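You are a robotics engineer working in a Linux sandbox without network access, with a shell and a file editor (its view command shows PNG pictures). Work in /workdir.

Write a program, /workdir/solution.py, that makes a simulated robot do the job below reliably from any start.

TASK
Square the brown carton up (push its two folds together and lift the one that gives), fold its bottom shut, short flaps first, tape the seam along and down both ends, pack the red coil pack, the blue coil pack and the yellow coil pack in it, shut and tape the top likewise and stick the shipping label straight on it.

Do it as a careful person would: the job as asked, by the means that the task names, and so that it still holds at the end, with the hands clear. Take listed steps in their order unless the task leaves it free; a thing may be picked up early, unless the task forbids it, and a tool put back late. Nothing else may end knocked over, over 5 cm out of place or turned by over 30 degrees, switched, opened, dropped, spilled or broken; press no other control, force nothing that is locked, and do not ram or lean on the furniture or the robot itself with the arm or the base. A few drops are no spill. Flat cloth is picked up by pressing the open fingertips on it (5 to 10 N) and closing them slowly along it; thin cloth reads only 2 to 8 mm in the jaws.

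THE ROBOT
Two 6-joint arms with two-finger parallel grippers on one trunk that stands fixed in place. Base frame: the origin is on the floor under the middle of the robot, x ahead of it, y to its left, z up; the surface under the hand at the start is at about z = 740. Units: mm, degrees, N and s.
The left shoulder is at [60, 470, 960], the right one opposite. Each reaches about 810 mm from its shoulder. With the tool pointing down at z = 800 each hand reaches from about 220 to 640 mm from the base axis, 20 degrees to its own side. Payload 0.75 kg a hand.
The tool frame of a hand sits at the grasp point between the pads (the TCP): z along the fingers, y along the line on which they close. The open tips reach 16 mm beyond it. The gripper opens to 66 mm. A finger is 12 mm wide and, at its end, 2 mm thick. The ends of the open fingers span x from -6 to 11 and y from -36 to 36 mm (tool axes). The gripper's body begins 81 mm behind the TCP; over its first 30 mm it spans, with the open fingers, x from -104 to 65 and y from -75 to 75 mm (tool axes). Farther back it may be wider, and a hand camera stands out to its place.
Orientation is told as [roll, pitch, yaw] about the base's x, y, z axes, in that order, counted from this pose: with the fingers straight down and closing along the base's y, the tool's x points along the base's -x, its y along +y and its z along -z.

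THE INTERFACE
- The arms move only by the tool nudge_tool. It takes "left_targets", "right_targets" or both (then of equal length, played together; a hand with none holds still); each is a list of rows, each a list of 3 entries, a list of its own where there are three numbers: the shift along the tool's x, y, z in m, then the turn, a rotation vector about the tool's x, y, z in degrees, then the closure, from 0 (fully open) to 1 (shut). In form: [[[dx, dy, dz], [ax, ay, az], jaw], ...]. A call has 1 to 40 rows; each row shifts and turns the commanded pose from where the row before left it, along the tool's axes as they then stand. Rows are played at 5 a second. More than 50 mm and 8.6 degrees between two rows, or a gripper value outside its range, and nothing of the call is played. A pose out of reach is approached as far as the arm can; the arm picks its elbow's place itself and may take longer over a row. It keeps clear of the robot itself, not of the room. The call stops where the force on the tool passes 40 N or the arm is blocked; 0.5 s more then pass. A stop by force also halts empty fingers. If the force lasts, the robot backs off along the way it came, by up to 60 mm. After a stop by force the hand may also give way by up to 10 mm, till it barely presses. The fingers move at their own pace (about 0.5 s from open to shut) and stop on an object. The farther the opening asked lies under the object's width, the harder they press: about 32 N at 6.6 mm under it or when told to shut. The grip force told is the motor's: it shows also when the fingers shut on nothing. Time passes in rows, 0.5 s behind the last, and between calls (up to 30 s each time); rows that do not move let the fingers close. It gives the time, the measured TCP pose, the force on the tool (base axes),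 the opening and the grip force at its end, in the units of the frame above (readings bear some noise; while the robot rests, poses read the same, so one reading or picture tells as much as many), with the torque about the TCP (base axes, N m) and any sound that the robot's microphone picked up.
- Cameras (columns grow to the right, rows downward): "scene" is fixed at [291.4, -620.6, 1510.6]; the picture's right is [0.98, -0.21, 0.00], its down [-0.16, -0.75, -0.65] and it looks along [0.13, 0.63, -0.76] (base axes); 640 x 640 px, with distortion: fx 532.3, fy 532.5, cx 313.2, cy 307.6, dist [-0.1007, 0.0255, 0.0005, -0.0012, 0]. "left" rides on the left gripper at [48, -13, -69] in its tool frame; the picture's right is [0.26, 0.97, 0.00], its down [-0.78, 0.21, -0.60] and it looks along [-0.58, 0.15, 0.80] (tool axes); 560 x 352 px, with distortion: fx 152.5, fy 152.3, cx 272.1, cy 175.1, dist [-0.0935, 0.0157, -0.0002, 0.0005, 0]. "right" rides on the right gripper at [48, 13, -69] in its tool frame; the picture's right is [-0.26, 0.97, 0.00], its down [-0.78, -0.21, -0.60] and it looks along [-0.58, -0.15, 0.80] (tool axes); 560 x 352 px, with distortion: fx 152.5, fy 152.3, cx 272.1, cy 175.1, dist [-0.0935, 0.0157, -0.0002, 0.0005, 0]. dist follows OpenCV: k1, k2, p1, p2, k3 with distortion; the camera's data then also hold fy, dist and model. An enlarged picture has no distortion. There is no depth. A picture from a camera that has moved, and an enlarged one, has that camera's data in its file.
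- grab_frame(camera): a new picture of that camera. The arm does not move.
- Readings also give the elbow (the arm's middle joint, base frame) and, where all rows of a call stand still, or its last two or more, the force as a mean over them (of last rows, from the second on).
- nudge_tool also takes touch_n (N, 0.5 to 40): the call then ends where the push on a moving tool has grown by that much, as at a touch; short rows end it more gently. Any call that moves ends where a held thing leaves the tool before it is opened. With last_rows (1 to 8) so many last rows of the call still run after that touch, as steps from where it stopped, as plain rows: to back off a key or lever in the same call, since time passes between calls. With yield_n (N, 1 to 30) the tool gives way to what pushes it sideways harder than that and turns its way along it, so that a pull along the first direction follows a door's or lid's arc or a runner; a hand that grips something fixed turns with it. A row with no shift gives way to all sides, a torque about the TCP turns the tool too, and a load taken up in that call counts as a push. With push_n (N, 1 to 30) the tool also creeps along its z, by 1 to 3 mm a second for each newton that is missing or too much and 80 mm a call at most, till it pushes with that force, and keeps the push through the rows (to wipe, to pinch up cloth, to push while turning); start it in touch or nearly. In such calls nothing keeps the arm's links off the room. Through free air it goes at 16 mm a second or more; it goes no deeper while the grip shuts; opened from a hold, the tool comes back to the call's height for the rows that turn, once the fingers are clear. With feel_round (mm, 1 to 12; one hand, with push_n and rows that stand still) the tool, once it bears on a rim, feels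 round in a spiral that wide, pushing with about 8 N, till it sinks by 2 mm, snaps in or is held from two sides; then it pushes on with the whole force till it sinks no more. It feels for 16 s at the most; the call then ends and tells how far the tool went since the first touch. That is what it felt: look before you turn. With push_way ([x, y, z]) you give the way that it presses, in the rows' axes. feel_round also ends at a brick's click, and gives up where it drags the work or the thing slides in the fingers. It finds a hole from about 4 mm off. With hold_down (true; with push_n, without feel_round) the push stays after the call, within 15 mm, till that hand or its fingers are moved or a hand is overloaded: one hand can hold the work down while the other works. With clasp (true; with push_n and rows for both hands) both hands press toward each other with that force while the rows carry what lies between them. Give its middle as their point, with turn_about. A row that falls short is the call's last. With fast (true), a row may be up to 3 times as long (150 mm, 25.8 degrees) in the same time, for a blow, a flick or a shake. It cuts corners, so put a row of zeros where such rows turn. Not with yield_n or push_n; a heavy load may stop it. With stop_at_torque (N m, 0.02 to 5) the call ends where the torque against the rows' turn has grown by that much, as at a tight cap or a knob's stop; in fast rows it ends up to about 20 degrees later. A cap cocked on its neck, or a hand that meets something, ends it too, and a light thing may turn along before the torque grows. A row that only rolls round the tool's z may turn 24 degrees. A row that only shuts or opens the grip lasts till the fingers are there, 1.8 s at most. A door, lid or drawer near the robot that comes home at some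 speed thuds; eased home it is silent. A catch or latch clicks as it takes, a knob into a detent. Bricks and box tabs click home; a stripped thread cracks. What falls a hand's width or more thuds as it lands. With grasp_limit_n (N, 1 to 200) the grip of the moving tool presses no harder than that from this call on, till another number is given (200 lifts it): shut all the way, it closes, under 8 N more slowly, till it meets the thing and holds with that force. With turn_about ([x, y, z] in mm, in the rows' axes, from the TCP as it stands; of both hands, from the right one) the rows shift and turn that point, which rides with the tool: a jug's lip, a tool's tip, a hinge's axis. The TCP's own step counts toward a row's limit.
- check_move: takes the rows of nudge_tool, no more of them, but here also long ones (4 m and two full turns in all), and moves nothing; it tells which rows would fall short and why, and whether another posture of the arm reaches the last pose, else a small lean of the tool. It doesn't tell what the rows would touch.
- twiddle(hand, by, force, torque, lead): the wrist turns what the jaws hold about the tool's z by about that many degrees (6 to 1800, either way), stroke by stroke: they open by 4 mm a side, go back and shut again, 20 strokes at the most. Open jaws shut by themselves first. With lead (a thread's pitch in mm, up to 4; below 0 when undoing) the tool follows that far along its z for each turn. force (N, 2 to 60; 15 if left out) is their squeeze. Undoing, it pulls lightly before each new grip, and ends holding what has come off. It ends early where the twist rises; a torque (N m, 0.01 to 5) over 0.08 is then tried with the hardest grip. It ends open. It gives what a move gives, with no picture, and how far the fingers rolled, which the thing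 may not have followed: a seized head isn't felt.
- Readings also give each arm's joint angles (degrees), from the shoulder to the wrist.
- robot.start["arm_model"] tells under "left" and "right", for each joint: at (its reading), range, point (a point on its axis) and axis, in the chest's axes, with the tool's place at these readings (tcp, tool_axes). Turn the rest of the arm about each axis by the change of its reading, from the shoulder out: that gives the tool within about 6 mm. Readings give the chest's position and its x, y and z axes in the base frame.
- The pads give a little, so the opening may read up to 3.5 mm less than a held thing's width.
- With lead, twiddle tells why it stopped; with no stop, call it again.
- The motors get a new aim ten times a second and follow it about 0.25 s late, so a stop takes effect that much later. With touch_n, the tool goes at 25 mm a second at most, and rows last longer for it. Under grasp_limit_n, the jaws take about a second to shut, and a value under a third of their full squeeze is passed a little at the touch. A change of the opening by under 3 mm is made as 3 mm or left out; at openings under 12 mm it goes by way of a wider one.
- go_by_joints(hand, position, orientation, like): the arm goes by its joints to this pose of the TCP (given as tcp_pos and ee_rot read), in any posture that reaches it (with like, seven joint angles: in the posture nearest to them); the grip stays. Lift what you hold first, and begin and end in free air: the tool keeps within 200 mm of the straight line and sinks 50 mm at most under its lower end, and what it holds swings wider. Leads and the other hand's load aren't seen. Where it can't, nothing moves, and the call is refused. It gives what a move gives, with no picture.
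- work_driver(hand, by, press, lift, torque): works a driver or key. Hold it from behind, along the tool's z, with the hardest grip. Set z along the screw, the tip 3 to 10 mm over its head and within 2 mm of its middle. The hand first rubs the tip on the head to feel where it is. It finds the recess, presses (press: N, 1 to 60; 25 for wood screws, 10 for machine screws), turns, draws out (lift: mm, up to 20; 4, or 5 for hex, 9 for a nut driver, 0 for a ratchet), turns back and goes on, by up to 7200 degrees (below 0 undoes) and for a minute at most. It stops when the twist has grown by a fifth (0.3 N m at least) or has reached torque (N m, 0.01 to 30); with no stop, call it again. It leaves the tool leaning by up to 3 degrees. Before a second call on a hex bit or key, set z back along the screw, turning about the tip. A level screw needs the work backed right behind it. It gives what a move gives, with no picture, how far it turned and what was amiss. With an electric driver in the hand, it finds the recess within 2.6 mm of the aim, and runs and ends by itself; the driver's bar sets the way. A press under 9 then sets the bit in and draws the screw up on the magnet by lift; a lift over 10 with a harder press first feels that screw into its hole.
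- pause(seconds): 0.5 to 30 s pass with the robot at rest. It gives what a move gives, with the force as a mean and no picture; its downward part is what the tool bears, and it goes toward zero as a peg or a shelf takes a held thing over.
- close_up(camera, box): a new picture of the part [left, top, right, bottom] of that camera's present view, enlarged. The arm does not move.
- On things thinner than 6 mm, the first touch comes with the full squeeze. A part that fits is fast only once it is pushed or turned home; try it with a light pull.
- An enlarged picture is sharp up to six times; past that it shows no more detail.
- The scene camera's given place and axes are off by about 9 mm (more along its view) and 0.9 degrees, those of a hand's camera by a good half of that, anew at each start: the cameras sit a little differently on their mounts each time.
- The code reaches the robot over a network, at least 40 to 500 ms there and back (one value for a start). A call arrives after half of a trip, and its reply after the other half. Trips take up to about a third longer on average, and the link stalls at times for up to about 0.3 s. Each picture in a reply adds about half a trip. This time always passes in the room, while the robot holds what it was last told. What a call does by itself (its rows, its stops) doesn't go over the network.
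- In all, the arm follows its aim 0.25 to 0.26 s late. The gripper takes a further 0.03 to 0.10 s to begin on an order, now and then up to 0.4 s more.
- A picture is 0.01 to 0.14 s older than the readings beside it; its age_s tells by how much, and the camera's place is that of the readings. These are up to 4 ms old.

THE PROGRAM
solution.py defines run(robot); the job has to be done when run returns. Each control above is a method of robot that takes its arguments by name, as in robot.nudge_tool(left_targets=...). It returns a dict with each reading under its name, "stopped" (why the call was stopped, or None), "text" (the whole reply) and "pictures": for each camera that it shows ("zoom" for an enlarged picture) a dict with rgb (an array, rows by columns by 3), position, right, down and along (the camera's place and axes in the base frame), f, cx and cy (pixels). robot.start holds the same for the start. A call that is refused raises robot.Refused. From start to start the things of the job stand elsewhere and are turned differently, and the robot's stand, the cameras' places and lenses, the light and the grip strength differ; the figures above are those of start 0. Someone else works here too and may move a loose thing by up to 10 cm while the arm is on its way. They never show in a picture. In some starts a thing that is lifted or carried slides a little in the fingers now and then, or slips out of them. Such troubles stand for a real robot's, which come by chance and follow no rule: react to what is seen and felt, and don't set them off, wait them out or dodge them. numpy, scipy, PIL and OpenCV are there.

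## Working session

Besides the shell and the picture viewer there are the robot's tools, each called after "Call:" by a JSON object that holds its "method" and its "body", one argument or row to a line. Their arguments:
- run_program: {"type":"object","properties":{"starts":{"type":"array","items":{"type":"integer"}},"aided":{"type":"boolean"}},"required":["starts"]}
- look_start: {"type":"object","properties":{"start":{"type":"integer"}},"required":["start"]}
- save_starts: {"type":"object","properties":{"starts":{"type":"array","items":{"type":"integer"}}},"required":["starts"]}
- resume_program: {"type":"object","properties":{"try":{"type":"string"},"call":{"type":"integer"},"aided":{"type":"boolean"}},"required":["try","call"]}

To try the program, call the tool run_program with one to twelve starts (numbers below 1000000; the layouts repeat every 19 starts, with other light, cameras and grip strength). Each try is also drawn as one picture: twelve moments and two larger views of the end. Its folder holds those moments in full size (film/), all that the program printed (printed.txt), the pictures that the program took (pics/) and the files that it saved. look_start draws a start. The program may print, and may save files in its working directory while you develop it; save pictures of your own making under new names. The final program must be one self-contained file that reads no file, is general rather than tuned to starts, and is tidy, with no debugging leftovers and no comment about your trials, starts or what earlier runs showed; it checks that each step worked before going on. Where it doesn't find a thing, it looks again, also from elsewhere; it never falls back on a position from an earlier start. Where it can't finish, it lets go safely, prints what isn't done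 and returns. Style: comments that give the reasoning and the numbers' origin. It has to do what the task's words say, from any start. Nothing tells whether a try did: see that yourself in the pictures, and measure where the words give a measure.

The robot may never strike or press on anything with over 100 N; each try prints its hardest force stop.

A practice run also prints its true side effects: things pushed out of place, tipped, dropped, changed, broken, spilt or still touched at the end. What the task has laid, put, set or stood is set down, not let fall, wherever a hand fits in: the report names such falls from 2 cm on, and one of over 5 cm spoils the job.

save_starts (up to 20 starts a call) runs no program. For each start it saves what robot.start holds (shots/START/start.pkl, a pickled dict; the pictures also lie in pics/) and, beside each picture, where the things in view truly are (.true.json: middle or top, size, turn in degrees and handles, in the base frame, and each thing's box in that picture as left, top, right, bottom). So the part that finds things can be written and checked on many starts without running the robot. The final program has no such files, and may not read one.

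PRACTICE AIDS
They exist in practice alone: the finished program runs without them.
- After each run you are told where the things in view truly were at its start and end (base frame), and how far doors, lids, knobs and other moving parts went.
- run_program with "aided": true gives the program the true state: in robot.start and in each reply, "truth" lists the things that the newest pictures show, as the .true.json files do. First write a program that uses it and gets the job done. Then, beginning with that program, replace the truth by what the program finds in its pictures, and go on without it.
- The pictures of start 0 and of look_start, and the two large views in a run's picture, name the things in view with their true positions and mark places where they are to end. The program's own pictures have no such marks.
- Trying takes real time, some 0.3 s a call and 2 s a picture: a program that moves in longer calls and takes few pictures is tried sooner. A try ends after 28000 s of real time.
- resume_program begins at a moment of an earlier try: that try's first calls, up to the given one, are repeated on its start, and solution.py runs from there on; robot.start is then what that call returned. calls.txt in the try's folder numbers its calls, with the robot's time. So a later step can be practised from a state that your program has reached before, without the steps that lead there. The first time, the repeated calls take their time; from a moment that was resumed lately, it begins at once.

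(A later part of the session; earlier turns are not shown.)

```bash
cd /workdir && cat parts/60_* parts/80_*
```

```text
# ------------------------------------------------------------------------------------ moving

# The joints are springs with friction, so each aim is led by what the joint will lag: its load over its
# stiffness (N m per radian), and its friction (degrees) in the way it last moved. The robot carries
# only 71 % of its own weight by itself, and the shoulder's friction grows with its load.
STIFFNESS = vec(200, 80, 155, 46, 107, 22)
FRICTION = vec(0.13, 0.3, 0.45, 0.2, 0.25, 0.2)
FRICTION_BY_LOAD = vec(0, 0.12, 0, 0, 0, 0)
UNCARRIED = 0.29
ROW_SHIFT, ROW_TURN, ROWS = 48, 8.4, 40        # just under what a row and a call of nudge_tool may hold
NO_FORCE = (np.zeros(3), FINGERTIP)


class Stopped(Trouble):
    """The robot ended a move early."""


class Arm:
    """One arm's aim. Postures are those of a flawless arm, poses true ones; `joints` and `read` are readings.

    `load` is the (weight, centre in tool axes) of what it carries, `cargo` that thing's balls, and
    `push` the (force, point in tool axes) with which it is to press on the work.
    """

    def __init__(self, hand, reply):
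        self.hand = hand
        self.errors = np.zeros(12)
        self.aim = np.delete(reply[f'{hand}_joint angles'], 2)
        self.lead = np.zeros(6)
        self.opening = OPEN
        self.load, self.cargo = (0, FINGERTIP), np.zeros((0, 4))
        self.push, self.pushing = NO_FORCE, np.zeros(3)
        self.take(reply)
        self.command = None

    def take(self, reply):
        R = Rotation.from_euler('xyz', reply[f'{self.hand}_ee_rot'], degrees=True).as_matrix() @ FINGERS_DOWN
        self.read = Pose(vec(*reply[f'{self.hand}_tcp_pos']), R)
        self.width = reply[f'{self.hand}_gripper_width']
        self.joints = nearest_posture(self.hand, *self.read[:2], np.delete(reply[f'{self.hand}_joint angles'], 2))

    @property
    def goal(self):
        return Pose(*forward(self.hand, self.aim)[:2], self.opening)

    @property
    def pose(self):
        return true_pose(self.hand, self.joints, self.errors)

    def aim_where_it_is(self):
        self.aim, self.lead = nearest_posture(self.hand, *self.pose[:2], self.joints), np.zeros(6)
        self.push, self.pushing = NO_FORCE, np.zeros(3)

    def balls(self, opening=None):
        return np.vstack([hand_balls(self.hand, self.width if opening is None else opening), self.cargo])

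    def aim_at(self, posture):
        """Take a new aim; returns the pose to tell the robot so that the arm gets there."""
        self.lead = np.clip(self.lead + (posture - self.aim) / 0.25, -1, 1)
        self.aim = posture
        chain = forward(self.hand, posture)
        own = own_weight_torques(self.hand, chain)
        extra = (joint_torques(self.hand, chain, chain.p + chain.R @ self.load[1], Z * self.load[0])
                 + joint_torques(self.hand, chain, chain.p + chain.R @ self.push[1], self.pushing))
        lag = self.lead * (FRICTION + FRICTION_BY_LOAD * np.abs(own + extra)) + np.degrees((UNCARRIED * own + extra) / STIFFNESS)
        return Pose(*forward(self.hand, joints_for(self.hand, posture, self.errors) + lag)[:2], self.opening)


class Body:
    """The robot: its two arms, its cameras and its ears."""

    def __init__(self, robot):
        self.robot = robot
        pictures = robot.start['pictures']
        self.arms = {hand: Arm(hand, robot.start) for hand in HANDS}
        self.left, self.right = self.arms.values()
        self.errors = np.zeros(len(ERROR_SPREAD))
        self.casts = {camera: colour_cast(picture['rgb']) for camera, picture in pictures.items()}
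        self.mounts = {}
        for hand, arm in self.arms.items():
            camera = camera_pose(pictures[hand])
            self.mounts[hand] = Pose(arm.read.R.T @ (camera.p - arm.read.p), arm.read.R.T @ camera.R)
        self.room = Room(pictures['scene']['position'])
        self.heard = []

    def adopt(self, errors):
        self.errors = errors
        for hand, arm in self.arms.items():
            arm.errors = errors[ARM_ERRORS[hand]]
            arm.aim_where_it_is()

    def view(self, camera, picture):
        mount, joints = camera_pose(picture), None
        if camera in HANDS:
            pose, mount = mount, self.mounts[camera]
            R = pose.R @ mount.R.T
            joints = nearest_posture(camera, pose.p - R @ mount.p, R, self.arms[camera].joints)
        return View(camera, picture, mount, joints, self.casts[camera]).place(self.errors)

    def look(self, camera):
        return self.view(camera, self.robot.grab_frame(camera=camera)['pictures'][camera])

    def call(self, control, moving=(), **arguments):
        try:
            reply = getattr(self.robot, control)(**arguments)
        except self.robot.Refused as refusal:
            reply = {'stopped': f'refused: {refusal}'}
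        else:
            for arm in self.arms.values():
                arm.take(reply)
            self.heard += [sound.strip() for line in reply['text'].splitlines() if line.startswith('heard:')
                           for sound in line[6:].split(',')]
        if reply['stopped'] or 'out of reach' in reply['text']:
            for arm in moving:
                # After a stop by force the robot commands the pose it reads; otherwise it has to be set anew.
                arm.command = arm.read if 'now the measured one' in reply.get('text', '') else None
                arm.aim_where_it_is()
            raise Stopped(reply['stopped'] or 'a pose was out of reach')

    def pause(self, seconds):
        self.call('pause', seconds=seconds)

    def swing(self, arm, posture):
        """Go by the joints. This alone passes a straight wrist, and it makes the commanded pose known."""
        told = arm.aim_at(posture)
        self.call('go_by_joints', [arm], hand=arm.hand, position=told.p.tolist(),
                  orientation=Rotation.from_matrix(told.R @ FINGERS_DOWN).as_euler('xyz', degrees=True).tolist(),
                  like=np.insert(joints_for(arm.hand, posture, arm.errors), 2, 0).tolist())
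        arm.command = told

    def play(self, tracks):
        """Take the arms through equally long lists of (posture, opening), a row or more for each."""
        for arm in tracks:
            if arm.command is None:
                self.swing(arm, arm.aim)
        rows = {arm: [] for arm in tracks}
        count = len(next(iter(tracks.values())))
        for i, entries in enumerate(zip(*tracks.values())):
            told = {}
            for arm, (posture, arm.opening) in zip(tracks, entries):
                # A change of push is spread over the first five rows.
                arm.pushing = arm.pushing + (arm.push[0] - arm.pushing) / max(min(count, 5) - i, 1)
                told[arm] = arm.aim_at(posture)
            parts = max(rows_between(arm.command, pose, ROW_SHIFT, ROW_TURN) for arm, pose in told.items())
            for arm, pose in told.items():
                steps = [between(arm.command, pose, t) for t in np.linspace(0, 1, parts + 1)]
                rows[arm] += [[(a.R.T @ (b.p - a.p) / 1000).tolist(), turn_of(a.R.T @ b.R).tolist(), 1 - arm.opening / OPEN]
                              for a, b in zip(steps, steps[1:])]
                arm.command = pose
        for first in range(0, len(rows[arm]), ROWS):
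            self.call('nudge_tool', tracks, **{f'{arm.hand}_targets': rows[arm][first:first + ROWS] for arm in tracks})

    def move(self, paths, step=25, turn=5.5, settle=0):
        """Straight moves of one or both hands through lists of poses, by `step` mm and `turn` degrees a row."""
        arms = [self.arms[hand] for hand in paths]
        tracks = {arm: [(arm.aim, arm.opening)] for arm in arms}
        previous = [arm.goal for arm in arms]
        for poses in zip(*paths.values()):
            parts = max(rows_between(a, b, step, turn) for a, b in zip(previous, poses))
            for track, arm, a, b in zip(tracks.values(), arms, previous, poses):
                opening = track[-1][1] if b.opening is None else float(b.opening)
                for t in np.linspace(0, 1, parts + 1)[1:]:
                    posture = nearest_posture(arm.hand, *between(a, b, t)[:2], track[-1][0])
                    if np.abs(posture - track[-1][0]).max() > 70 or posture[2] < ELBOW_OFFSET + 8 \
                            or (np.clip(posture, *JOINT_RANGE) != posture).any():
                        raise Trouble(f'the {arm.hand} arm cannot follow its path')
                    track.append((posture, opening))
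            previous = poses
        self.play({arm: track[1:] + track[-1:] * settle for arm, track in tracks.items()})

    def go(self, hand, *poses, **pace):
        self.move({hand: poses}, **pace)

    def shift(self, hand, by, **pace):
        self.go(hand, shifted(self.arms[hand].goal, by), **pace)

    def grip(self, hand, opening):
        """Open or shut the fingers; with their delay they need four rows. Returns the width they reach."""
        self.go(hand, self.arms[hand].goal._replace(opening=opening), settle=3)
        return self.arms[hand].width

    def distance_for(self, hand, but=()):
        """Distance from the room and from the other arm, as a function of points."""
        other = self.right if hand == 'left' else self.left
        centres, radii = arm_balls(other.hand, other.aim, other.balls())

        def distance(points):
            apart = np.sqrt(np.maximum((points ** 2).sum(-1)[..., None] - 2 * points @ centres.T + (centres ** 2).sum(1), 0))
            return np.minimum(self.room.distance(points, but), (apart - radii).min(-1))
        return distance

    def travel(self, hand, posture, opening=None):
        """A free move, round whatever is in the way. The fingers take their opening on the way."""
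        arm = self.arms[hand]
        opening = arm.opening if opening is None else float(opening)
        route = find_route(hand, arm.aim, posture, arm.balls(max(opening, arm.width)), self.distance_for(hand))
        track = []
        for a, b in zip(route, route[1:]):
            postures = np.linspace(a, b, int(np.abs((b - a) * vec(1.3, 1.3, 1.3, 1, 1, 1)).sum() / 11) + 2)
            if a[4] * b[4] < 0:
                enter, leave = np.clip((np.sign(a[4]) * vec(20, -20) - a[4]) / (b[4] - a[4]), 0, 1)
                track += [(q, opening) for q in np.linspace(a, a + (b - a) * enter, int(len(postures) * enter) + 2)]
                self.play({arm: track})
                self.swing(arm, a + (b - a) * leave)
                track, postures = [], np.linspace(arm.aim, b, int(len(postures) * (1 - leave)) + 2)
            track += [(q, opening) for q in postures[1:]]
        self.play({arm: track + track[-1:]})

    def approach(self, hand, poses):
        """Travel to the first of the poses, in the posture that suits all of them."""
        postures, room = room_along(hand, *stacked(poses))
        best = np.argmax(np.minimum(room, 15) - np.abs(postures[:, 0] - self.arms[hand].aim).sum(1) / 60)
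        if room[best] < -20:
            raise Trouble(f'the {hand} arm does not reach the work')
        self.travel(hand, postures[best, 0], poses[0].opening)

    def viewpoints(self, hand, target, distance, slants):
        """Postures, clear of everything, from which the hand's camera sees the target past the fingers,
        that is along the tool's z; `slants` are degrees from straight down. Also the cameras' bearings."""
        grid = vec(*itertools.product(range(0, 360, 20), slants, range(0, 360, 30)))
        R = about(2, grid[:, 0]) @ about(1, grid[:, 1]) @ about(2, grid[:, 2]) @ FINGERS_DOWN
        postures = inverse(hand, target - R[..., 2] * distance - R @ self.mounts[hand].p, R).reshape(-1, 6)
        bearings = np.tile(grid[:, 0], 2)
        usable = (room_in_joints(postures) > 8) & (np.abs(postures[:, 4]) > 25)
        postures, bearings = postures[usable], bearings[usable]
        points, radii = arm_balls(hand, postures, self.arms[hand].balls(OPEN))
        clear = (self.distance_for(hand)(points) - radii).min(1) > CLEARANCE + 5
        return postures[clear], bearings[clear]

    def look_at(self, hand, target, distance, slants, side=None):
        """A picture of the target from the handiest viewpoint, if may be from the bearing `side`."""
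        postures, bearings = self.viewpoints(hand, target, distance, slants)
        if not len(postures):
            raise Trouble(f'the {hand} camera has no place to look from')
        effort = np.abs(postures - self.arms[hand].aim).sum(1) / 10
        if side is not None:
            effort += np.abs(wrapped(bearings - side))
        self.travel(hand, postures[effort.argmin()])
        return self.look(hand)


def rows_between(a, b, step, turn):
    return max(1, math.ceil(max(np.linalg.norm(b.p - a.p) / step, np.linalg.norm(turn_of(a.R.T @ b.R)) / turn) - 1e-6))


def stacked(poses):
    return np.array([pose.p for pose in poses]), np.array([pose.R for pose in poses])


# ----------------------------------------------------------------------------------- the job

class Job:
    def __init__(self, robot):
        self.body = Body(robot)
        self.room = self.body.room
        self.carton = None

    def calibration_views(self, hand, target):
        """Seven pictures of the target from postures that differ as much as they can."""
        body = self.body
        postures = body.viewpoints(hand, target, 340, (10, 20, 30, 40))[0]
        postures = postures[(postures[:, 4] > 0) & (np.abs(postures[:, [3, 5]]).max(1) < 125)]
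        if len(postures) < 7:
            raise Trouble(f'the {hand} camera cannot get round the carton')
        chosen = [body.arms[hand].aim]
        for _ in range(7):
            gaps = np.linalg.norm((postures[:, None] - chosen) * vec(2, 2, 2, 1, 1.5, 0.7), axis=2)
            chosen.append(postures[gaps.min(1).argmax()])
        views, waiting = [], chosen[1:]
        while waiting:
            waiting.sort(key=lambda q: np.abs(q - body.arms[hand].aim).sum())
            body.travel(hand, waiting.pop(0))
            views.append(body.look(hand))
        return views

    def stand_back(self, hand):
        """Raise a hand on its own side, looking down on that side of the table."""
        self.body.approach(hand, [Pose(vec(400, -330 * SIDE[hand], 1060), FINGERS_DOWN)])

    def survey(self):
        body = self.body
        views = [body.view(camera, picture) for camera, picture in body.robot.start['pictures'].items()]
        carton, score = search(Carton(420, -170, -90, wall=2), views, [v.mask('card') - 2.0 * v.mask('table') for v in views], 220, 50)
        views = []
        self.stand_back('right')
        for hand in HANDS:
            views += self.calibration_views(hand, carton.point(-120 if hand == 'left' else 40, 0, 0))
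            self.stand_back(hand)
            views.append(body.look(hand))
        views.append(body.look('scene'))
        errors, self.carton, agreement = calibrate(views, carton)
        body.adopt(errors)
        return views, score, agreement
```

```bash
cd /workdir && cat parts/70_* && cat src/rig.py solution.py dry.py build.sh
```

```text
# ---------------------------------------------------------------- the hands' poses for each step

def leaning(way, lean, down=-Z):
    """Tool axes with the fingers `lean` degrees from `down` toward `way`, the camera behind them."""
    return tool_frame(down * cos(lean) + way * sin(lean), down * sin(lean) - way * cos(lean))


def edge_pose(point, way, lean, opening=OPEN, down=-Z):
    """A leaning hand with the leading edge of its fingertips at `point`."""
    R = leaning(way, lean, down)
    return Pose(point - R @ vec(-6, 0, 16), R, opening)


def both(pose_of, *states):
    """Paths of both hands through pose_of(hand, *state)."""
    return {hand: [pose_of(hand, *state) for state in states] for hand in HANDS}


def fold_stop(carton, gap=0, up=0, lean=16):
    """The left fingertips on the table against the carton's left fold. The push has to run through the
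    hinges, 4 mm above the table: at a lean of 16 degrees the 17 mm wide tips touch at that height."""
    fold = at_height(carton.point(-LENGTH / 2 - WIDTH / 2 * cos(carton.wall) - gap, 0, 0), TABLE + 17 * sin(lean) + up)
    return edge_pose(fold, carton.along, lean)


def fold_lifter(carton, wall, gap=0, up=0):
    """The right fingertips at the right fold, which gives: it swings up about the lower wall's right
    hinge. The fingers right themselves as it rises, so that their edge stays in the groove between the boards."""
    hinge = at_height(carton.point(LENGTH / 2 - WIDTH / 2 * cos(carton.wall), 0, 0), TABLE + BOARD)
    fold = hinge + (carton.along * cos(wall) + Z * sin(wall)) * (WIDTH + gap) + Z * up
    return edge_pose(fold, -carton.along, np.interp(wall, [20, 70, 85, 140], [33, 8, 0, -25]))


# A quarter turn of the carton about its length, clasped between the ends of the fingers, which alone
# grip well. `hold` and `camera` are (across, up) from its middle before the turn; they are chosen so that
# the hands stay high and their rails and cameras clear of the table before and after.
Tumble = namedtuple('Tumble', 'hold camera turn')
BOTTOM_UP, BACK_DOWN, TOP_UP = Tumble((-5, 42), (0, -1), -90), Tumble((40, 10), (-1, 0), 90), Tumble((36, 38), (-1, 0), 90)


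def clasp(hand, tumble, centre, yaw, part=0, gap=0):
    R = about(2, yaw) @ about(0, tumble.turn * part)
    camera = R @ vec(0, *tumble.camera)
    point = centre + R @ vec(SIDE[hand] * (END + gap), *tumble.hold) - camera * 8.5
    return edge_pose(point, -SIDE[hand] * R[:, 0], 83, 56, camera)


def clasp_runs(carton, tumble, part):
    """Coming to the carton before the turn (part 0), or leaving it after (part 1)."""
    return both(clasp, *((tumble, carton.centre + Z * up, carton.yaw, part, gap) for up, gap in ((65, 22), (0, 14), (0, 0))),
                (tumble, at_height(carton.centre, 915), carton.yaw, 0.5))


def squeeze(hand, carton, gap=0, up=0):
    """Open fingers on an end wall, to slide and turn the standing carton. The hands lean outward as
    far as the flaps' height demands, and the left one, which has farther to reach, always."""
    lean = 38 if hand == 'left' else np.interp(min(carton.flaps), [0, 30, 90], [35, 20, 12])
    return edge_pose(carton.point(SIDE[hand] * (END + gap), 0, 15 + up), -SIDE[hand] * carton.along, lean)


def squeeze_runs(carton):
    return both(squeeze, (carton, 22, 70), (carton, 14), (carton,))


def short_flap(hand, carton, angle, gap=0):
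    """Two fingertips, so that the walls do not shear, on a short flap bent by `angle`. At a lean of 44
    degrees the rails pass beyond the long flaps' ends, and the two hands' brackets clear each other."""
    out = SIDE[hand] * carton.along
    way, face = Z * cos(angle) - out * sin(angle), out * cos(angle) + Z * sin(angle)
    tip = (carton.point(SIDE[hand] * (END - BOARD / 2), 0, SHORT_HINGE) + way * np.interp(angle, [0, 50, 90, 120], [62, 60, 45, 36])
           + face * (BOARD / 2 + gap + 8.5 * abs(cos(angle + 44))))
    return tip_pose(tip, leaning(-out, 44), 46)


def wedge(carton, up, opening=OPEN):
    """The right hand upright over the gap between the short flaps; opened, it holds both of them down."""
    return Pose(carton.point(0, -5, LONG_HINGE + 16 + up), tool_frame(-Z, -carton.across), opening)


def long_flap(hand, carton, angle, back=0, opening=0):
    """A hand pinching the corner of a long flap on its own side: the left the far flap, the right the near one."""
    side = SIDE[hand]
    way = Z * cos(angle) + side * carton.across * sin(angle)
    R = leaning(-side * carton.along, 55, -way)
    return Pose(carton.point(side * 100, -side * (WIDTH + BOARD) / 2, LONG_HINGE) + way * 63 - R[:, 2] * back, R, opening)


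def folding_runs(carton):
    return [both(short_flap, (carton, 0, 45), (carton, 60), (carton, 120)), {'right': [wedge(carton, 90), wedge(carton, -18)]},
            both(long_flap, (carton, 0, 60, 50), (carton, 0), (carton, 40), (carton, 80))]


def flap_holder(carton, up):
    """The open left fingers on both long flaps, at the end that the tape reaches last."""
    return tip_pose(carton.point(-60, -8, TOP + 8.5 + up), leaning(heading(carton.yaw - 8), 50), OPEN)


def carton_holder(carton, up):
    """The shut left fingers on the far flap, beside the tape's way."""
    return edge_pose(carton.point(-40, 55, TOP + 2.5 + up), heading(carton.yaw - 52), 58, 0)


# The gun is taken 72 mm behind its middle. Its weight swings it down between the pads; it is let swing
# to 72 degrees, where it lies nearly in line with the hand and the jaws bear the roller's push best.
GUN_HOLD, GUN_SWING = vec(-72, -18, -4), 72


def gun_in_hand(swing, along=0, aside=0, twist=0, roll=0):
    """The gun's pose in tool axes. It swings and twists about the fingertips."""
    R = columns(vec(cos(swing), 0, sin(swing)), -Y, vec(sin(swing), 0, -cos(swing))) @ about(2, twist) @ about(0, roll)
    return Pose(vec(2, 0, 12) - R @ (GUN_HOLD + vec(along, 0, aside)), R)


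def gun_pick(gun, up=0, ahead=0, opening=None):
    """The upright hand over the lying gun's handle, its camera toward the nose."""
    return Pose(gun.centre + gun.axes @ (GUN_HOLD + vec(ahead, 0, 12 + up)), tool_frame(-Z, gun.axes[:, 0]), opening)


def roller_at(carton, held, way, up, lean):
    """The hand that has the roller's axle `way` mm along the seam from the carton's middle, toward its
    left end, and `up` above its top. The gun points down at lean 0; below 0 its handle leads."""
    nose = -Z * cos(lean) - carton.along * sin(lean)
    R = columns(nose, np.cross(-carton.across, nose), -carton.across) @ held.R.T
    return Pose(carton.point(-way, 0, TOP + up) - R @ (held.p + held.R @ ROLLER), R)


ON_WALL = END + ROLLER_RADIUS
TAIL = -46                                     # the roller goes this far down the ends, for tails as on the card


def taping_runs(carton):
    held = gun_in_hand(GUN_SWING)
    roller = ((-ON_WALL - 35, TAIL, 3), (-ON_WALL, TAIL, 3), (-ON_WALL, 16, -3), (-50, 16, -18), (85, 16, -40),
              (ON_WALL, 16, -58), (ON_WALL, TAIL, -58), (ON_WALL + 35, TAIL, -36))
    return [{'left': [flap_holder(carton, 85), flap_holder(carton, 0)], 'right': [roller_at(carton, held, *r) for r in roller]},
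            {'left': [carton_holder(carton, 40), carton_holder(carton, 0)]}]


def pack_grip(centre, axes, up=0, opening=None):
    """A hand on a pack's long sides, 30 mm beyond its middle and leaning back by 26 degrees: in the
    carton, the bracket then passes the far flap and the camera the near one."""
    return tip_pose(centre + axes @ vec(30, 0, 7) + Z * up, axes @ leaning(X, 26), opening)


def pack_slot(carton, slot):
    """Centre and axes of a pack as it touches the carton's floor in slot -1, 0 or 1. In the outer slots
    it is rolled by 20 degrees, which keeps the hand's rail off the short flap."""
    axes = about(2, carton.yaw + 90) @ about(0, -20 * slot) @ about(1, 5)
    rest = np.abs(axes[2]) @ PACK_SIZE / 2
    return carton.point(66 * slot, 10, BOARD / 2 - SHORT_HINGE + rest), axes


def label_grip(centre, way, along, up, pitch, opening):
    """Fingers above and below a label that lies along `way`, their tips `along` it from its middle."""
    return tip_pose(centre + way * along + Z * up, tool_frame(way * cos(pitch) - Z * sin(pitch), leftward(way)), opening)


def label_place(carton):
    """The card shows the label in the middle of one long flap, its length along the seam."""
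    return carton.point(0, -LABEL_WIDTH / 2 + 1, TOP), -carton.along


def labelling_runs(carton):
    return [{'right': [label_grip(*label_place(carton), along, up, 40, 0) for along, up in ((-3, 130), (-41, 4), (-90, 7))]}]


def cargo_balls(shape, spacing=40):
    points = shape.samples(spacing)
    return np.c_[points, np.full(len(points), spacing * 0.45)]


# ------------------------------------------------------------------- where the carton should stand

ENOUGH = 22                                    # degrees or mm to spare, beyond which more is no better


def room_for(room, runs, places, cargo=(), but=('carton',)):
    """What is to spare, in degrees of the joints and mm from other things, when the runs
    ({hand: poses}) are shifted by each of the places."""
    spare = np.full(len(places), float(ENOUGH))
    runs = [(hand, poses) for run in runs for hand, poses in run.items()]
    for hand, poses in runs:
        p, R = stacked(poses)
        spare = np.minimum(spare, room_along(hand, places[:, None] + p, R)[1].max(0))
    hopeful = spare > -15
    for hand, poses in runs:
        balls = np.vstack([hand_balls(hand, poses[-1].opening or 20), *(b for h, b in cargo if h == hand)])
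        points = places[hopeful, None, None] + np.array([pose.p + balls[:, :3] @ pose.R.T for pose in poses])
        spare[hopeful] = np.minimum(spare[hopeful], (room.above_table(points, but) - balls[:, 3]).min((1, 2)) + 5)
    return spare


def room_for_carton(room, carton, places):
    """Likewise for the carton itself: clear of other things, and on the table but for a corner's tip."""
    points = places[:, None] + carton.shape().samples(45)
    corners = [carton.point(s * END, n * (TOP if carton.lying else WIDTH / 2 + BOARD), 0) for s in (-1, 1) for n in (-1, 1)]
    inside = -on_grid(room.from_table, places[:, None] + corners).max(1)
    return np.minimum(room.above_table(points, ('carton',)).min(1) - 15, 14 + np.where(inside > 0, 0.6, 0.3) * inside)


def best_stands(room, carton, yaws, runs_for, cargo=()):
    """Places for the carton on a 10 mm grid, as (what is to spare for runs_for(carton), carton)."""
    places = vec(*itertools.product(range(270, 500, 10), range(-330, 30, 10), [0]))
    found = []
    for yaw in yaws:
        origin = carton.moved(0, 0, yaw)
        spare = room_for_carton(room, origin, places)
        usable = spare > -10
        spare = np.minimum(spare[usable], room_for(room, runs_for(origin), places[usable], cargo))
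        found += [(s, carton.moved(x, y, yaw)) for s, (x, y, _) in zip(spare, places[usable])]
    return found


"""dev rig around job.py: logging, truth, checkpoints, dry runs"""
import sys,os,pickle,time,traceback,json,glob; sys.path.insert(0,'/workdir'); sys.path.insert(0,'/workdir/tmp')
import job
from job import *
from show import save,draw,classes
_log=None
def log(*a):
    global _log
    if _log is None: _log=open('log.txt','a')
    print(*a,file=_log,flush=True)
class Spy:
    def __init__(s,robot,n=0):
        s.r=robot; s.n=n; s.T={}; s.start=robot.start; s.Refused=robot.Refused; s.note(robot.start); s.dry=hasattr(robot,'dry')
    def note(s,r):
        s.last=r; s.seen=[]
        for t in r.get('truth') or []: s.T[t['name']]=t; s.seen.append(t['name'])
    def __getattr__(s,name):
        def f(**k):
            s.n+=1; r=getattr(s.r,name)(**k); s.note(r)
            if r.get('stopped') or 'out of reach' in r['text']: log(f'[{s.n}] !!',[l[:230] for l in r['text'].split('\n') if l.startswith('stopped') or 'out of reach' in l])
            odd=[w for l in r['text'].split('\n') if l.startswith('heard:') for w in l[6:].split(',') if w.strip()!='rip']
            if odd: log(f'[{s.n}] heard',odd)
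            return r
        return f
class Dry:
    dry=True
    class Refused(Exception): pass
    def __init__(s,start): s.start=start; s.r={k:v for k,v in start.items() if k!='pictures'}; s.r['text']=''; s.rows=0
    def fill(s):
        for h,a in s.body.arms.items():
            c=forward(h,joints_for(h,a.aim,a.errors)); s.r[h+'_tcp_pos']=c.p; s.r[h+'_ee_rot']=Rotation.from_matrix(c.R@FINGERS_DOWN).as_euler('xyz',degrees=True); s.r[h+'_joint angles']=np.insert(joints_for(h,a.aim,a.errors),2,0); s.r[h+'_gripper_width']=a.opening
        return dict(s.r)
    def nudge_tool(s,**k):
        for v in k.values():
            if isinstance(v,list):
                assert 0<len(v)<=40
                for d,a,j in v: assert np.linalg.norm(d)<=.05 and np.linalg.norm(a)<=8.6 and 0<=j<=1
                n=len(v)
        s.rows+=n; return s.fill()
    def go_by_joints(s,**k): return s.fill()
    def pause(s,**k): return s.fill()
    def grab_frame(s,camera):
        p=dict(s.start['pictures'][camera])
        if camera in HANDS:
            a=s.body.arms[camera]; m=s.body.mounts[camera]; R=a.read.R@m.R; p.update(position=a.read.p+a.read.R@m.p,right=R[:,0],down=R[:,1],along=R[:,2])
        return {'pictures':{camera:p},'text':'','stopped':None}
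def begin(robot,state=None):
    if state is None: J=Job(Spy(robot))
    else:
        J,n,T=pickle.load(open(state,'rb')); J.body.robot=Spy(robot,n); J.body.robot.T={**T,**J.body.robot.T}
    if hasattr(robot,'dry'): robot.body=J.body
    return J
def checkpoint(J,name):
    s=J.body.robot; J.body.robot=None; pickle.dump((J,s.n,s.T),open(f'state_{name}.pkl','wb')); J.body.robot=s; log('## checkpoint',name,'call',s.n,'t',s.last.get('time'))
def pack_views(views): return [(v.camera,cv2.imencode('.png',v.rgb)[1],v.mount,v.joints,v.lens,v.distortion) for v in views]
def unpack_views(P,casts,errors):
    return [View(c,dict(rgb=cv2.imdecode(im,1),f=K[0,0],fy=K[1,1],cx=K[0,2],cy=K[1,2],dist=d),m,q,casts[c]).place(errors) for c,im,m,q,K,d in P]
def err(a): return a.pose.p+a.pose.R@FINGERTIP-a.goal.p-a.goal.R@FINGERTIP
def gauge(c,T):
    """truth frame -> the program's frame, from the flat carton"""
    t=T['brown carton']; return (c.centre-75*c.along)*vec(1,1,0),vec(*t['centre'][:2],0),c.yaw-t['yaw']
def true_of(G,t,dyaw=0,key='centre'): return G[0]+about(2,G[2])@(vec(*t[key])-G[1]),t.get('yaw',0)+G[2]+dyaw
def versus(G,thing,t,dyaw=0):
    if thing is None: return 'NONE'
    if t is None: return f'({thing.x:.0f},{thing.y:.0f},{thing.yaw:.0f})'
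    p,a=true_of(G,t,dyaw); return str(vec(thing.x-p[0],thing.y-p[1],wrapped(thing.yaw-a,180)))
import sys; sys.path.insert(0,'/workdir/src')
from rig import *
def run(robot):
    J=begin(robot); b=J.body; look=b.look; E=[]
    def spy(c):
        if c in HANDS: a=b.arms[c]; E.append((c,a.aim,a.joints+a.zeros-a.aim,a.lead,err(a)))
        return look(c)
    b.look=spy; views,score,ag=J.survey(); del b.look
    c=J.carton; T=b.robot.T; log('score',round(score,1),'O',c.centre-75*c.along,round(c.yaw,1),T.get('brown carton',{}).get('centre'),'agree',vec(*ag).astype(int)); log(b.errors)
    log('tip err rms',np.sqrt(np.mean([e[4]**2 for e in E],0)),'mean',np.mean([e[4] for e in E],0))
    pickle.dump(dict(views=pack_views(views),casts=b.casts,errors=b.errors,carton=c,T=T,E=E),open('survey.pkl','wb')); checkpoint(J,'survey')
import sys,os,pickle,runpy,time; sys.path.insert(0,'/workdir/src'); os.chdir('/workdir/tmp')
if os.path.exists('log.txt'): os.remove('log.txt')
import rig
for s in sys.argv[1:] or ['5']:
    R=rig.Dry(pickle.load(open(f'/workdir/shots/{s}/start.pkl','rb'))); t=time.time()
    try: runpy.run_path('/workdir/solution.py')['run'](R); print(s,'dry ok, rows',R.rows,'cpu',round(time.time()-t,1))
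    except Exception as e:
        import traceback; print(s,[l.strip()[15:] for l in traceback.format_exc().split('\n') if 'workdir' in l][1:],repr(e))
#!/bin/bash
cd /workdir; cat parts/*.py > job.py; python3 -m pyflakes job.py 2>/dev/null; python3 -c "import job"
```

```bash
cd /workdir && cat src/steps.py
```

```text
from dev import *
def sin(a): return math.sin(math.radians(a))
def cos(a): return math.cos(math.radians(a))
def hook(P,d,lean,down=-Z):
    R=frame(down*cos(lean)+d*sin(lean),x=-d*cos(lean)+down*sin(lean))
    return P+R[:,0]*6-R[:,2]*16,R
def stick(P,d,lean,x):
    R=frame(-Z*cos(lean)+d*sin(lean),x=x); return P-R[:,2]*16-R[:,0]*2.5,R
TIP=V(0,0,16)
def carton(b,fresh=True):
    """centre M and axes [e,n,bottom] from truth"""
    if type(b.robot).__name__=='Dry': return b.extra['pose']
    T={t['name'][13:]:V(*t.get('centre',t.get('top'))) for t in b.call('grab_frame',camera='scene')['truth'] if t['name'].startswith('brown carton')}
    model={'':V(0,-77,0),'left wall':V(-112,0,0),'right wall':V(112,0,0),'back wall':V(0,77,0),'inside':V(0,0,44.5)}
    k=[n for n in model if n in T]; A=np.array([model[n] for n in k]); B=np.array([T[n] for n in k])
    R=Rot.align_vectors(B-B.mean(0),A-A.mean(0))[0].as_matrix(); M=B.mean(0)-R@A.mean(0)
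    i=np.abs(R[2]).argmax(); R=Rot.align_vectors([Z*np.sign(R[2,i])],[R[:,i]])[0].as_matrix()@R
    log('carton',M,'e',R[:,0].round(2)*100,'bottom',R[:,2].round(2)*100,len(k),'res',np.abs(A@R.T+M-B).max().round(1)); b.extra['pose']=(M,R); return M,R
def square(b):
    c=b.T['brown carton']; e=hd(c['yaw']); O=V(*c['centre']); O[2]=740
    A=O-110*e; C=O+260*e
    L=lambda s,z=0,t=16: hook(A+e*s+Z*(z+17*sin(t)),e,t); R=lambda s,z=0: hook(C-e*s+Z*(z+9),-e,33)
    b.move(left=L(-12,60),right=R(-12,60))
    b.move(left=L(-8,-2),right=R(-8,-3),step=10)
    b.move(left=L(6,-2),right=R(8,-3),step=3)
    b.push['right']=(-e*12,V(-6,0,16)); b.go('right',settle=3)
    c=b.T['brown carton']; e=hd(c['yaw']); O=V(*c['centre']); O[2]=740; A=O-110*e; B=O+110*e+4*Z
    def d(t): return e*cos(t)+Z*sin(t)
    def arc(t): return hook(B+150*d(t),-e,np.interp(t,[20,70,85,140],[33,8,0,-25]))
    def swing(a0,a1,N,left=None,T=0):
        m=(a0+a1)/2; b.push['right']=(-d(m)*N+d(m+90)*T,V(-6,0,16)); w=[arc(t) for t in np.linspace(a0,a1,5)]
        b.move(right=w,left=None if left is None else [L(2,0,t) for t in np.linspace(*left,5)],step=6); b.angles(f'aim {a1}')
    swing(4,12,16); swing(14,30,10); swing(34,50,8,(16,30)); swing(54,72,8)
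    b.path('left',[(b.goal['left'][0]-e*25+Z*30,None),(b.goal['left'][0]-e*145+Z*190,None)])
    swing(74,90,6); swing(94,110,5); swing(114,126,4,T=3); swing(128,136,3,T=5)
    b.call('pause',seconds=10); b.angles('held')
    del b.push['right']; b.path('right',[arc(t) for t in range(130,84,-5)],step=8)
    b.by('right',e*90+Z*20); b.angles('released')
    b.extra['pose']=(O+79*Z,np.stack([e,Z,np.cross(e,Z)],1))
def tumble(b,M,K,M1,K1,P,down,beta=83,F=10,jaw=.15):
    """carton at M with axes K goes to M1,K1; P contact middle and down (camera side) in the carton's axes"""
    def hands(M,K,gap=0): return {h:hook(M+K@(P+X*s*(114+gap)+down*-8.5),-s*K[:,0],beta,K@down)+(jaw,) for h,s in SIDE.items()}
    def moves(poses,**k): b.move(**{h:[hands(*p)[h] for p in poses] for h in SIDE},**k)
    def squeeze(K):
        for h,s in SIDE.items(): b.push[h]=(-s*K[:,0]*F+Z*1.1,TIP)
    w=rv(K1@K.T); poses=[(V(*M[:2],max(M[2]+30,880)),K)]
    for t in np.linspace(0,1,7)[1:]: poses.append((V(*(M+(M1-M)*t)[:2],915 if t<1 else max(M1[2]+30,860)),rm(w*t)@K))
    b.travel(**{h:[hands(*p)[h] for p in [(M+Z*60,K,20),(M,K)]+poses+[(M1,K1),(M1+Z*60,K1,20)]] for h in SIDE},above=900)
    moves([(M,K,14)],step=12); moves([(M,K,0)],step=8)
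    squeeze(K); moves([(M,K,0)],settle=4); b.show('left'); b.show('right')
    for p in poses: squeeze(p[1]); moves([p],step=12)
    b.angles('turned')
    moves([(M1-Z*4,K1)],step=6,settle=1); b.show('left'); b.show('right')
    b.push.clear(); moves([(M1,K1,12),(M1+Z*70,K1,25)],step=8); b.extra['pose']=(M1,K1)
def fork(P,d,lean,out,roll,finger,width=66):
    """hand with its jaws along `out`, rolled; P = tip of the outer (+1) or inner (-1) finger"""
    c=out*cos(roll)+Z*sin(roll); down=out*sin(roll)-Z*cos(roll)
    R=frame(down*cos(lean)+d*sin(lean),x=-d*cos(lean)+down*sin(lean))
    return P-finger*c*(width/2+1)-R[:,2]*16-R[:,0]*2.5,R,1-width/66
class Top:
    """the four upper flaps of a standing carton"""
    def __init__(s,M,K):
        s.e=K[:,0]*np.sign(-K[1,0]); s.f=np.cross(Z,s.e); s.O=M+Z*51
    def short(t,s,a,r,gap=0): return t.O-Z*4+s*t.e*110+r*(Z*cos(a)-s*t.e*sin(a))+(4+gap)*(s*t.e*cos(a)+Z*sin(a))
    def long(t,s,a,r,along,gap=0): return t.O+t.e*along+s*t.f*75+r*(Z*cos(a)-s*t.f*sin(a))+(4+gap)*(s*t.f*cos(a)+Z*sin(a))
def crease(b,M,K,tests=((120,10),)):
    t=Top(M,K); e,f=t.e,t.f
    def H(s,a,gap=0):
        lean=44; r=np.interp(a,[0,50,90,120],[62,60,45,36])
        return fork(t.short(s,a,r,gap+8.5*abs(cos(a+lean))),-s*e,lean,f,0,0,46)
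    def moves(A,gap=0,**k): b.move(**{h:[H(s,a,gap) for a in A] for h,s in SIDE.items()},**k)
    b.travel(**{h:[H(s,0,45),H(s,60),H(s,120)] for h,s in SIDE.items()},above=M[2]+140)
    moves([0],8,step=15); a0=0
    for a1,T in tests:
        for h,s in SIDE.items(): b.push[h]=((-s*e*cos(a1)-Z*sin(a1))*(2 if a1<100 else 5),TIP)
        moves(np.linspace(a0,a1,8),step=8,settle=1); b.angles(f'short {a1}')
        b.call('pause',seconds=T); b.push.clear(); a0=a1*.3
        moves(np.linspace(a1,a0,5),8,step=12); b.angles(f'released after {T}')
    b.move(**{h:(b.goal[h][0]+Z*50+s*e*60,None) for h,s in SIDE.items()}); b.angles('released')
def pinch(t,side,end,a,back=0,w=0,lean=55):
    u=Z*cos(a)-side*t.f*sin(a); R=frame(-u*cos(lean)-end*t.e*sin(lean),x=end*t.e*cos(lean)-u*sin(lean))
    return t.long(side,a,63,end*100,-2)-R[:,2]*back,R,1-w/66
def fold(b,M,K):
    t=Top(M,K); e,f,O=t.e,t.f,t.O
    W=lambda z,w=66: (O-f*5+Z*(z+16),frame(-Z,x=-f),1-w/66)
    FAR=lambda *a: pinch(t,1,-1,*a); NEAR=lambda *a: pinch(t,-1,1,*a)
    b.travel(right=[W(90,50),W(-20)],left=[FAR(0,60,50),FAR(0),FAR(35),FAR(70)],above=M[2]+140)
    b.go('right',*W(12,50),step=15); b.go('right',*W(12),settle=2); b.angles('in')
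    b.push['right']=(-Z*2,TIP)
    for z in (0,-10,-18): b.go('right',*W(z),step=4,settle=1); b.angles(f'wedge {z}'); b.show('right')
    b.snap(O,500); b.look('right')
    b.go('left',*FAR(0,0,50),step=12); b.go('left',*FAR(0),settle=3); b.show('left')
    b.push['left']=(-Z*3,TIP)
    for a0,a1 in ((0,20),(25,40),(45,60)): b.path('left',[FAR(a) for a in np.linspace(a0,a1,4)],step=6,turn=3); b.angles(f'far {a1}')
    b.show('left'); b.snap(O,500)
    del b.push['right']; b.go('right',*W(-18,40)); b.go('right',*W(100,40),step=15); b.angles('wedge out')
    b.path('left',[FAR(a) for a in (65,70,75)],step=6,turn=3); b.angles('far 75')
    b.travel(right=[NEAR(0,60,50),NEAR(0),NEAR(35),NEAR(75)],above=M[2]+140)
    b.go('right',*NEAR(0,0,50),step=12); b.go('right',*NEAR(0),settle=3); b.push['right']=(-Z*3,TIP)
    b.path('right',[NEAR(a) for a in range(5,76,10)],step=6,turn=3); b.angles('near 75'); b.snap(O,500)
    b.call('pause',seconds=6); b.push.clear()
    for w in ((55,0,0),(46,0,25),(46,60,25)): b.move(left=FAR(*w),right=NEAR(*w),step=10,settle=1)
    b.angles('released'); b.snap(O,500)
def take_gun(b,phi=72):
    b.travel(right=(V(340,-470,960),frame(-Z,x=-Y),.1),above=1010); b.look('right'); b.T.setdefault('red tape gun',{'centre':[351,-566,769],'yaw':-90,'tilt':0,'handles':[[333,-473,769]]})
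    g=b.T['red tape gun']; u=hd(g['yaw']); v=np.cross(Z,u); P=V(*g['centre'])-u*72-v*18; P[2]=777; b.extra['gun home']=(P,u)
    R=frame(-Z,x=u); b.go('right',P+Z*110,R)
    b.go('right',P+Z*30); b.go('right',P,step=8,settle=1); b.go('right',jaw=1,settle=4); b.gun(tag='grip')
    b.load['right']=(2.5,V(0,0,12)); b.go('right',P+Z*60+u*10,step=12); b.gun(tag='60')
    b.go('right',P+Z*170+u*50,step=15); b.gun(tag='170'); b.load['right']=(4.5,V(0,0,110))
    b.go('right',P+Z*250+u*70,step=15); b.gun(tag='250')
    if type(b.robot).__name__=='Dry': return
    G=b.held()[0]; a=phi-math.degrees(math.atan2(G[2,0],G[0,0]))
    b.go('right',R=rot(np.cross(Z,u),-a)@R,turn=3,settle=3); b.gun(tag='tilt'); b.go('right',R=R); b.gun(tag='back')
def swivel(b,M,K,M1,yaw,leans=(35,24),F=6):
    e=Top(M,K).e; a0=math.degrees(math.atan2(e[1],e[0]))
    def hands(t,gap=0,up=0):
        e=hd(a0+(yaw-a0)*t); c=M+(M1-M)*min(1,t*3)+Z*(up+15)
        return {h:hook(c+s*e*(114+gap),-s*e,l)+(0,) for (h,s),l in zip(SIDE.items(),leans)}
    def moves(P,**k): b.move(**{h:[hands(*p)[h] for p in P] for h in SIDE},**k)
    b.travel(**{h:[hands(*p)[h] for p in [(0,25,70),(0,),(.5,),(1,),(1,20,60)]] for h in SIDE},above=M[2]+125)
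    moves([(0,15)]); moves([(0,)],step=8)
    for t0,t1 in ((0,.33),(.33,.67),(.67,1)):
        for h,s in SIDE.items(): b.push[h]=(-s*hd(a0+(yaw-a0)*(t0+t1)/2)*F,TIP)
        moves([(t,) for t in np.linspace(t0,t1,4)],step=10,turn=4)
    b.push.clear(); moves([(1,15),(1,20,60)])
    b.extra['pose']=(M1,rot(Z,yaw-a0)@K)
def put_gun(b):
    P,u=b.extra['gun home']; R=frame(-Z,x=u)
    b.travel(right=[(P+Z*230+u*65,R),(P,R)],above=1100)
    b.go('right',P+Z*170+u*65,step=12); b.gun(tag='170'); b.load['right']=(2.5,V(0,0,12))
    for z,a in ((130,42),(90,20),(50,8),(20,2)): b.go('right',P+Z*z+u*a,step=8); b.gun(tag=z)
    del b.load['right']; b.go('right',P,step=5,settle=2); b.gun(tag=0); b.go('right',jaw=.2,settle=3); b.go('right',P+Z*110); b.look('right'); b.gun(tag='put')
class Gun:
    def __init__(s,b,M,K):
        t=Top(M,K); s.b=b; s.M=M; s.d,s.f,s.O=-t.e,t.f,t.O+4*Z; s.A=np.stack([s.d,s.f,Z],1); s.dry=type(b.robot).__name__=='Dry'
        s.H0=hold(72,(29,-15.4,79)) if s.dry else b.held(); s.w0=b.width('right'); s.bias=np.zeros(3); s.sign=1; s.delta=0
        b.load['right']=(4.5,s.H0[1]+s.H0[0]@V(-112,51,0))
    def H(s,delta):
        G,r=s.H0; T=rot(G[:,2],delta); g=V(2,0,10); return T@G,g+T@(r-g)
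    def pose(s,a,z,lean,delta=0): return gun_pose(s.H(delta),s.O+s.A@(V(a,0,z)+s.bias),s.d,lean)
    def where(s):
        s.delta=s.sign*min(6,max(0,s.b.width('right')-s.w0)*4.8); p,R=s.b.pose('right'); return s.A.T@(p+R@s.H(s.delta)[1]-s.O)
    def go(s,a,z,lean,Fd,Fz,delta=0,trim=(),**k):
        b=s.b; b.push['right']=(s.d*Fd-Z*Fz,s.H0[1]); b.heard=[]; k.setdefault('step',4); b.go('right',*s.pose(a,z,lean,delta),**k); x=s.where()
        for i in trim: s.bias[i]+=(V(a,0,z)-x)[i]*.7*(not s.dry)
        b.look('scene'); r,A=gun_state(b); r=s.A.T@(r-s.O); c=s.A.T@(V(*b.T['brown carton']['centre'])+s.f*77-s.M)
        log(f'[{b.n}]',a,z,lean,'F',Fd,Fz,'true',r,'est',x,'delta',round(s.delta,1),'bias',s.bias.round(),'lean',round(math.degrees(math.atan2(A[:,0]@s.d,-A[2,0]))),'carton',c.round(),b.heard)
        return b.heard
def tape(b,M,K):
    g=Gun(b,M,K); O,d,f=g.O,g.d,g.f
    g.go(-134,-50,3,0,0,trim=(1,2)); g.sign=1
    for F in (3,5,7,9):
        if g.go(-128,-50,3,F,0,6,trim=(1,2),settle=3): break
    g.go(-128,-30,3,F+1,0,6,trim=(1,)); g.go(-128,-10,3,F+1,0,6,trim=(1,))
    g.go(-130,-10,0,0,0,0,settle=3); g.go(-126,14,-3,0,0,trim=(1,)); g.go(-106,17,-8,0,0,trim=(0,1))
    g.go(-101,14,-8,0,2,settle=1); g.go(-96,14,-9,1,6,2,settle=2); g.go(-50,14,-18,2,7,6,trim=(1,))
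    del b.push['left']; b.by('left',Z*15,step=5); b.by('left',Z*25+f*40+d*20)
    L=lambda z: hook(O+d*40+f*55+Z*z,hd(-85),58)+(1,)
    b.go('left',*L(40)); b.go('left',*L(0),step=8); b.push['left']=(-Z*7,TIP); b.go('left',settle=3); b.show('left')
    g.go(25,14,-30,2,7,6,trim=(0,1)); g.go(85,14,-40,2,7,6,trim=(0,1)); g.go(103,14,-42,2,7,6,trim=(1,)); b.save('corner')
    g.go(103,16,-55,0,0,0); g.sign=-1; g.go(126,14,-62,0,0); g.go(134,-8,-62,0,0,trim=(0,1,2))
    for F in (0,3,6,9,12,15,18):
        if g.go(128,-8,-62,-F,0,g.delta,trim=(1,2),settle=2): break
    for z in (-30,-50): g.go(128,z,-62,-F-2,0,-6,trim=(1,))
    b.snap(O+d*114,200); b.save('down')
    for l in (-48,-42,-36,-30):
        if g.go(128,-50,l,-F,0,-6,turn=2,settle=1): break
    g.go(165,-40,-40,0,0); b.snap(O,350); del b.push['right'],b.push['left']
    b.by('left',Z*80+Y*40); b.go('right',*g.pose(160,60,-40),step=15); b.go('right',*g.pose(0,80,-20))

def pack(b,M,K,name,s,roll,lean=24,off=25,n0=-36,nose=0):
    t=Top(M,K); e,f=t.e,t.f; floor=748
    b.travel(left=(V(380,150,1010),tilt(X,10)),above=960); b.look('left')
    p=b.T[name]; a=hd(p['yaw']+90); a*=np.sign(a[0]); C=V(*p['centre']); R=tilt(a,lean); tip=C+a*off+Z*7
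    G=(tip-R[:,2]*16-R[:,0]*2.5,R); A=np.stack([a,np.cross(Z,a),Z],1)
    def at(C1,A1): T=A1@A.T; return C1+T@(G[0]-C),T@R
    A1=rot(f,-roll*np.sign(s+1e-6)+1e-9)@rot(e,nose+1e-9)@np.stack([f,-e,Z],1); C1=M+e*s-f*(n0+off); C1[2]=floor+22*cos(roll)+27*sin(roll)+52*sin(nose)
    b.travel(left=[(G[0]+Z*70,R,0),G,(G[0]+Z*190,R),at(C1+Z*180,A1),at(C1,A1)],above=850)
    b.go('left',*G,step=12,settle=1); b.go('left',jaw=1,settle=3); b.load['left']=(1.5,V(0,0,20))
    b.go('left',G[0]+Z*200); b.look('left'); pp,RR=b.pose('left'); log('in hand',RR.T@(V(*b.T[name]['centre'])-pp),'planned',R.T@(C-G[0]),b.T[name]['tilt'],'F',b.force('left'))
    b.go('left',*at(C1+Z*180,A1)); b.show('left','above'); b.look('left')
    for z in (70,10,-3):
        b.go('left',*at(C1+Z*z,A1),step=10,settle=1); b.show('left',f'z {z}'); b.look('scene'); b.angles(); log('   pack',V(*b.T[name]['centre'])-C1,b.T[name]['tilt'])
    del b.load['left']; b.go('left',jaw=0,settle=3); b.look('left'); log('   pack',V(*b.T[name]['centre'])-M,b.T[name]['tilt'],b.T[name]['yaw'])
    b.go('left',*at(C1+Z*160,A1),step=15); b.look('left'); b.look('scene'); b.angles(); log('   pack',V(*b.T[name]['centre'])-M,b.T[name]['tilt'],b.T[name]['yaw'])
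```

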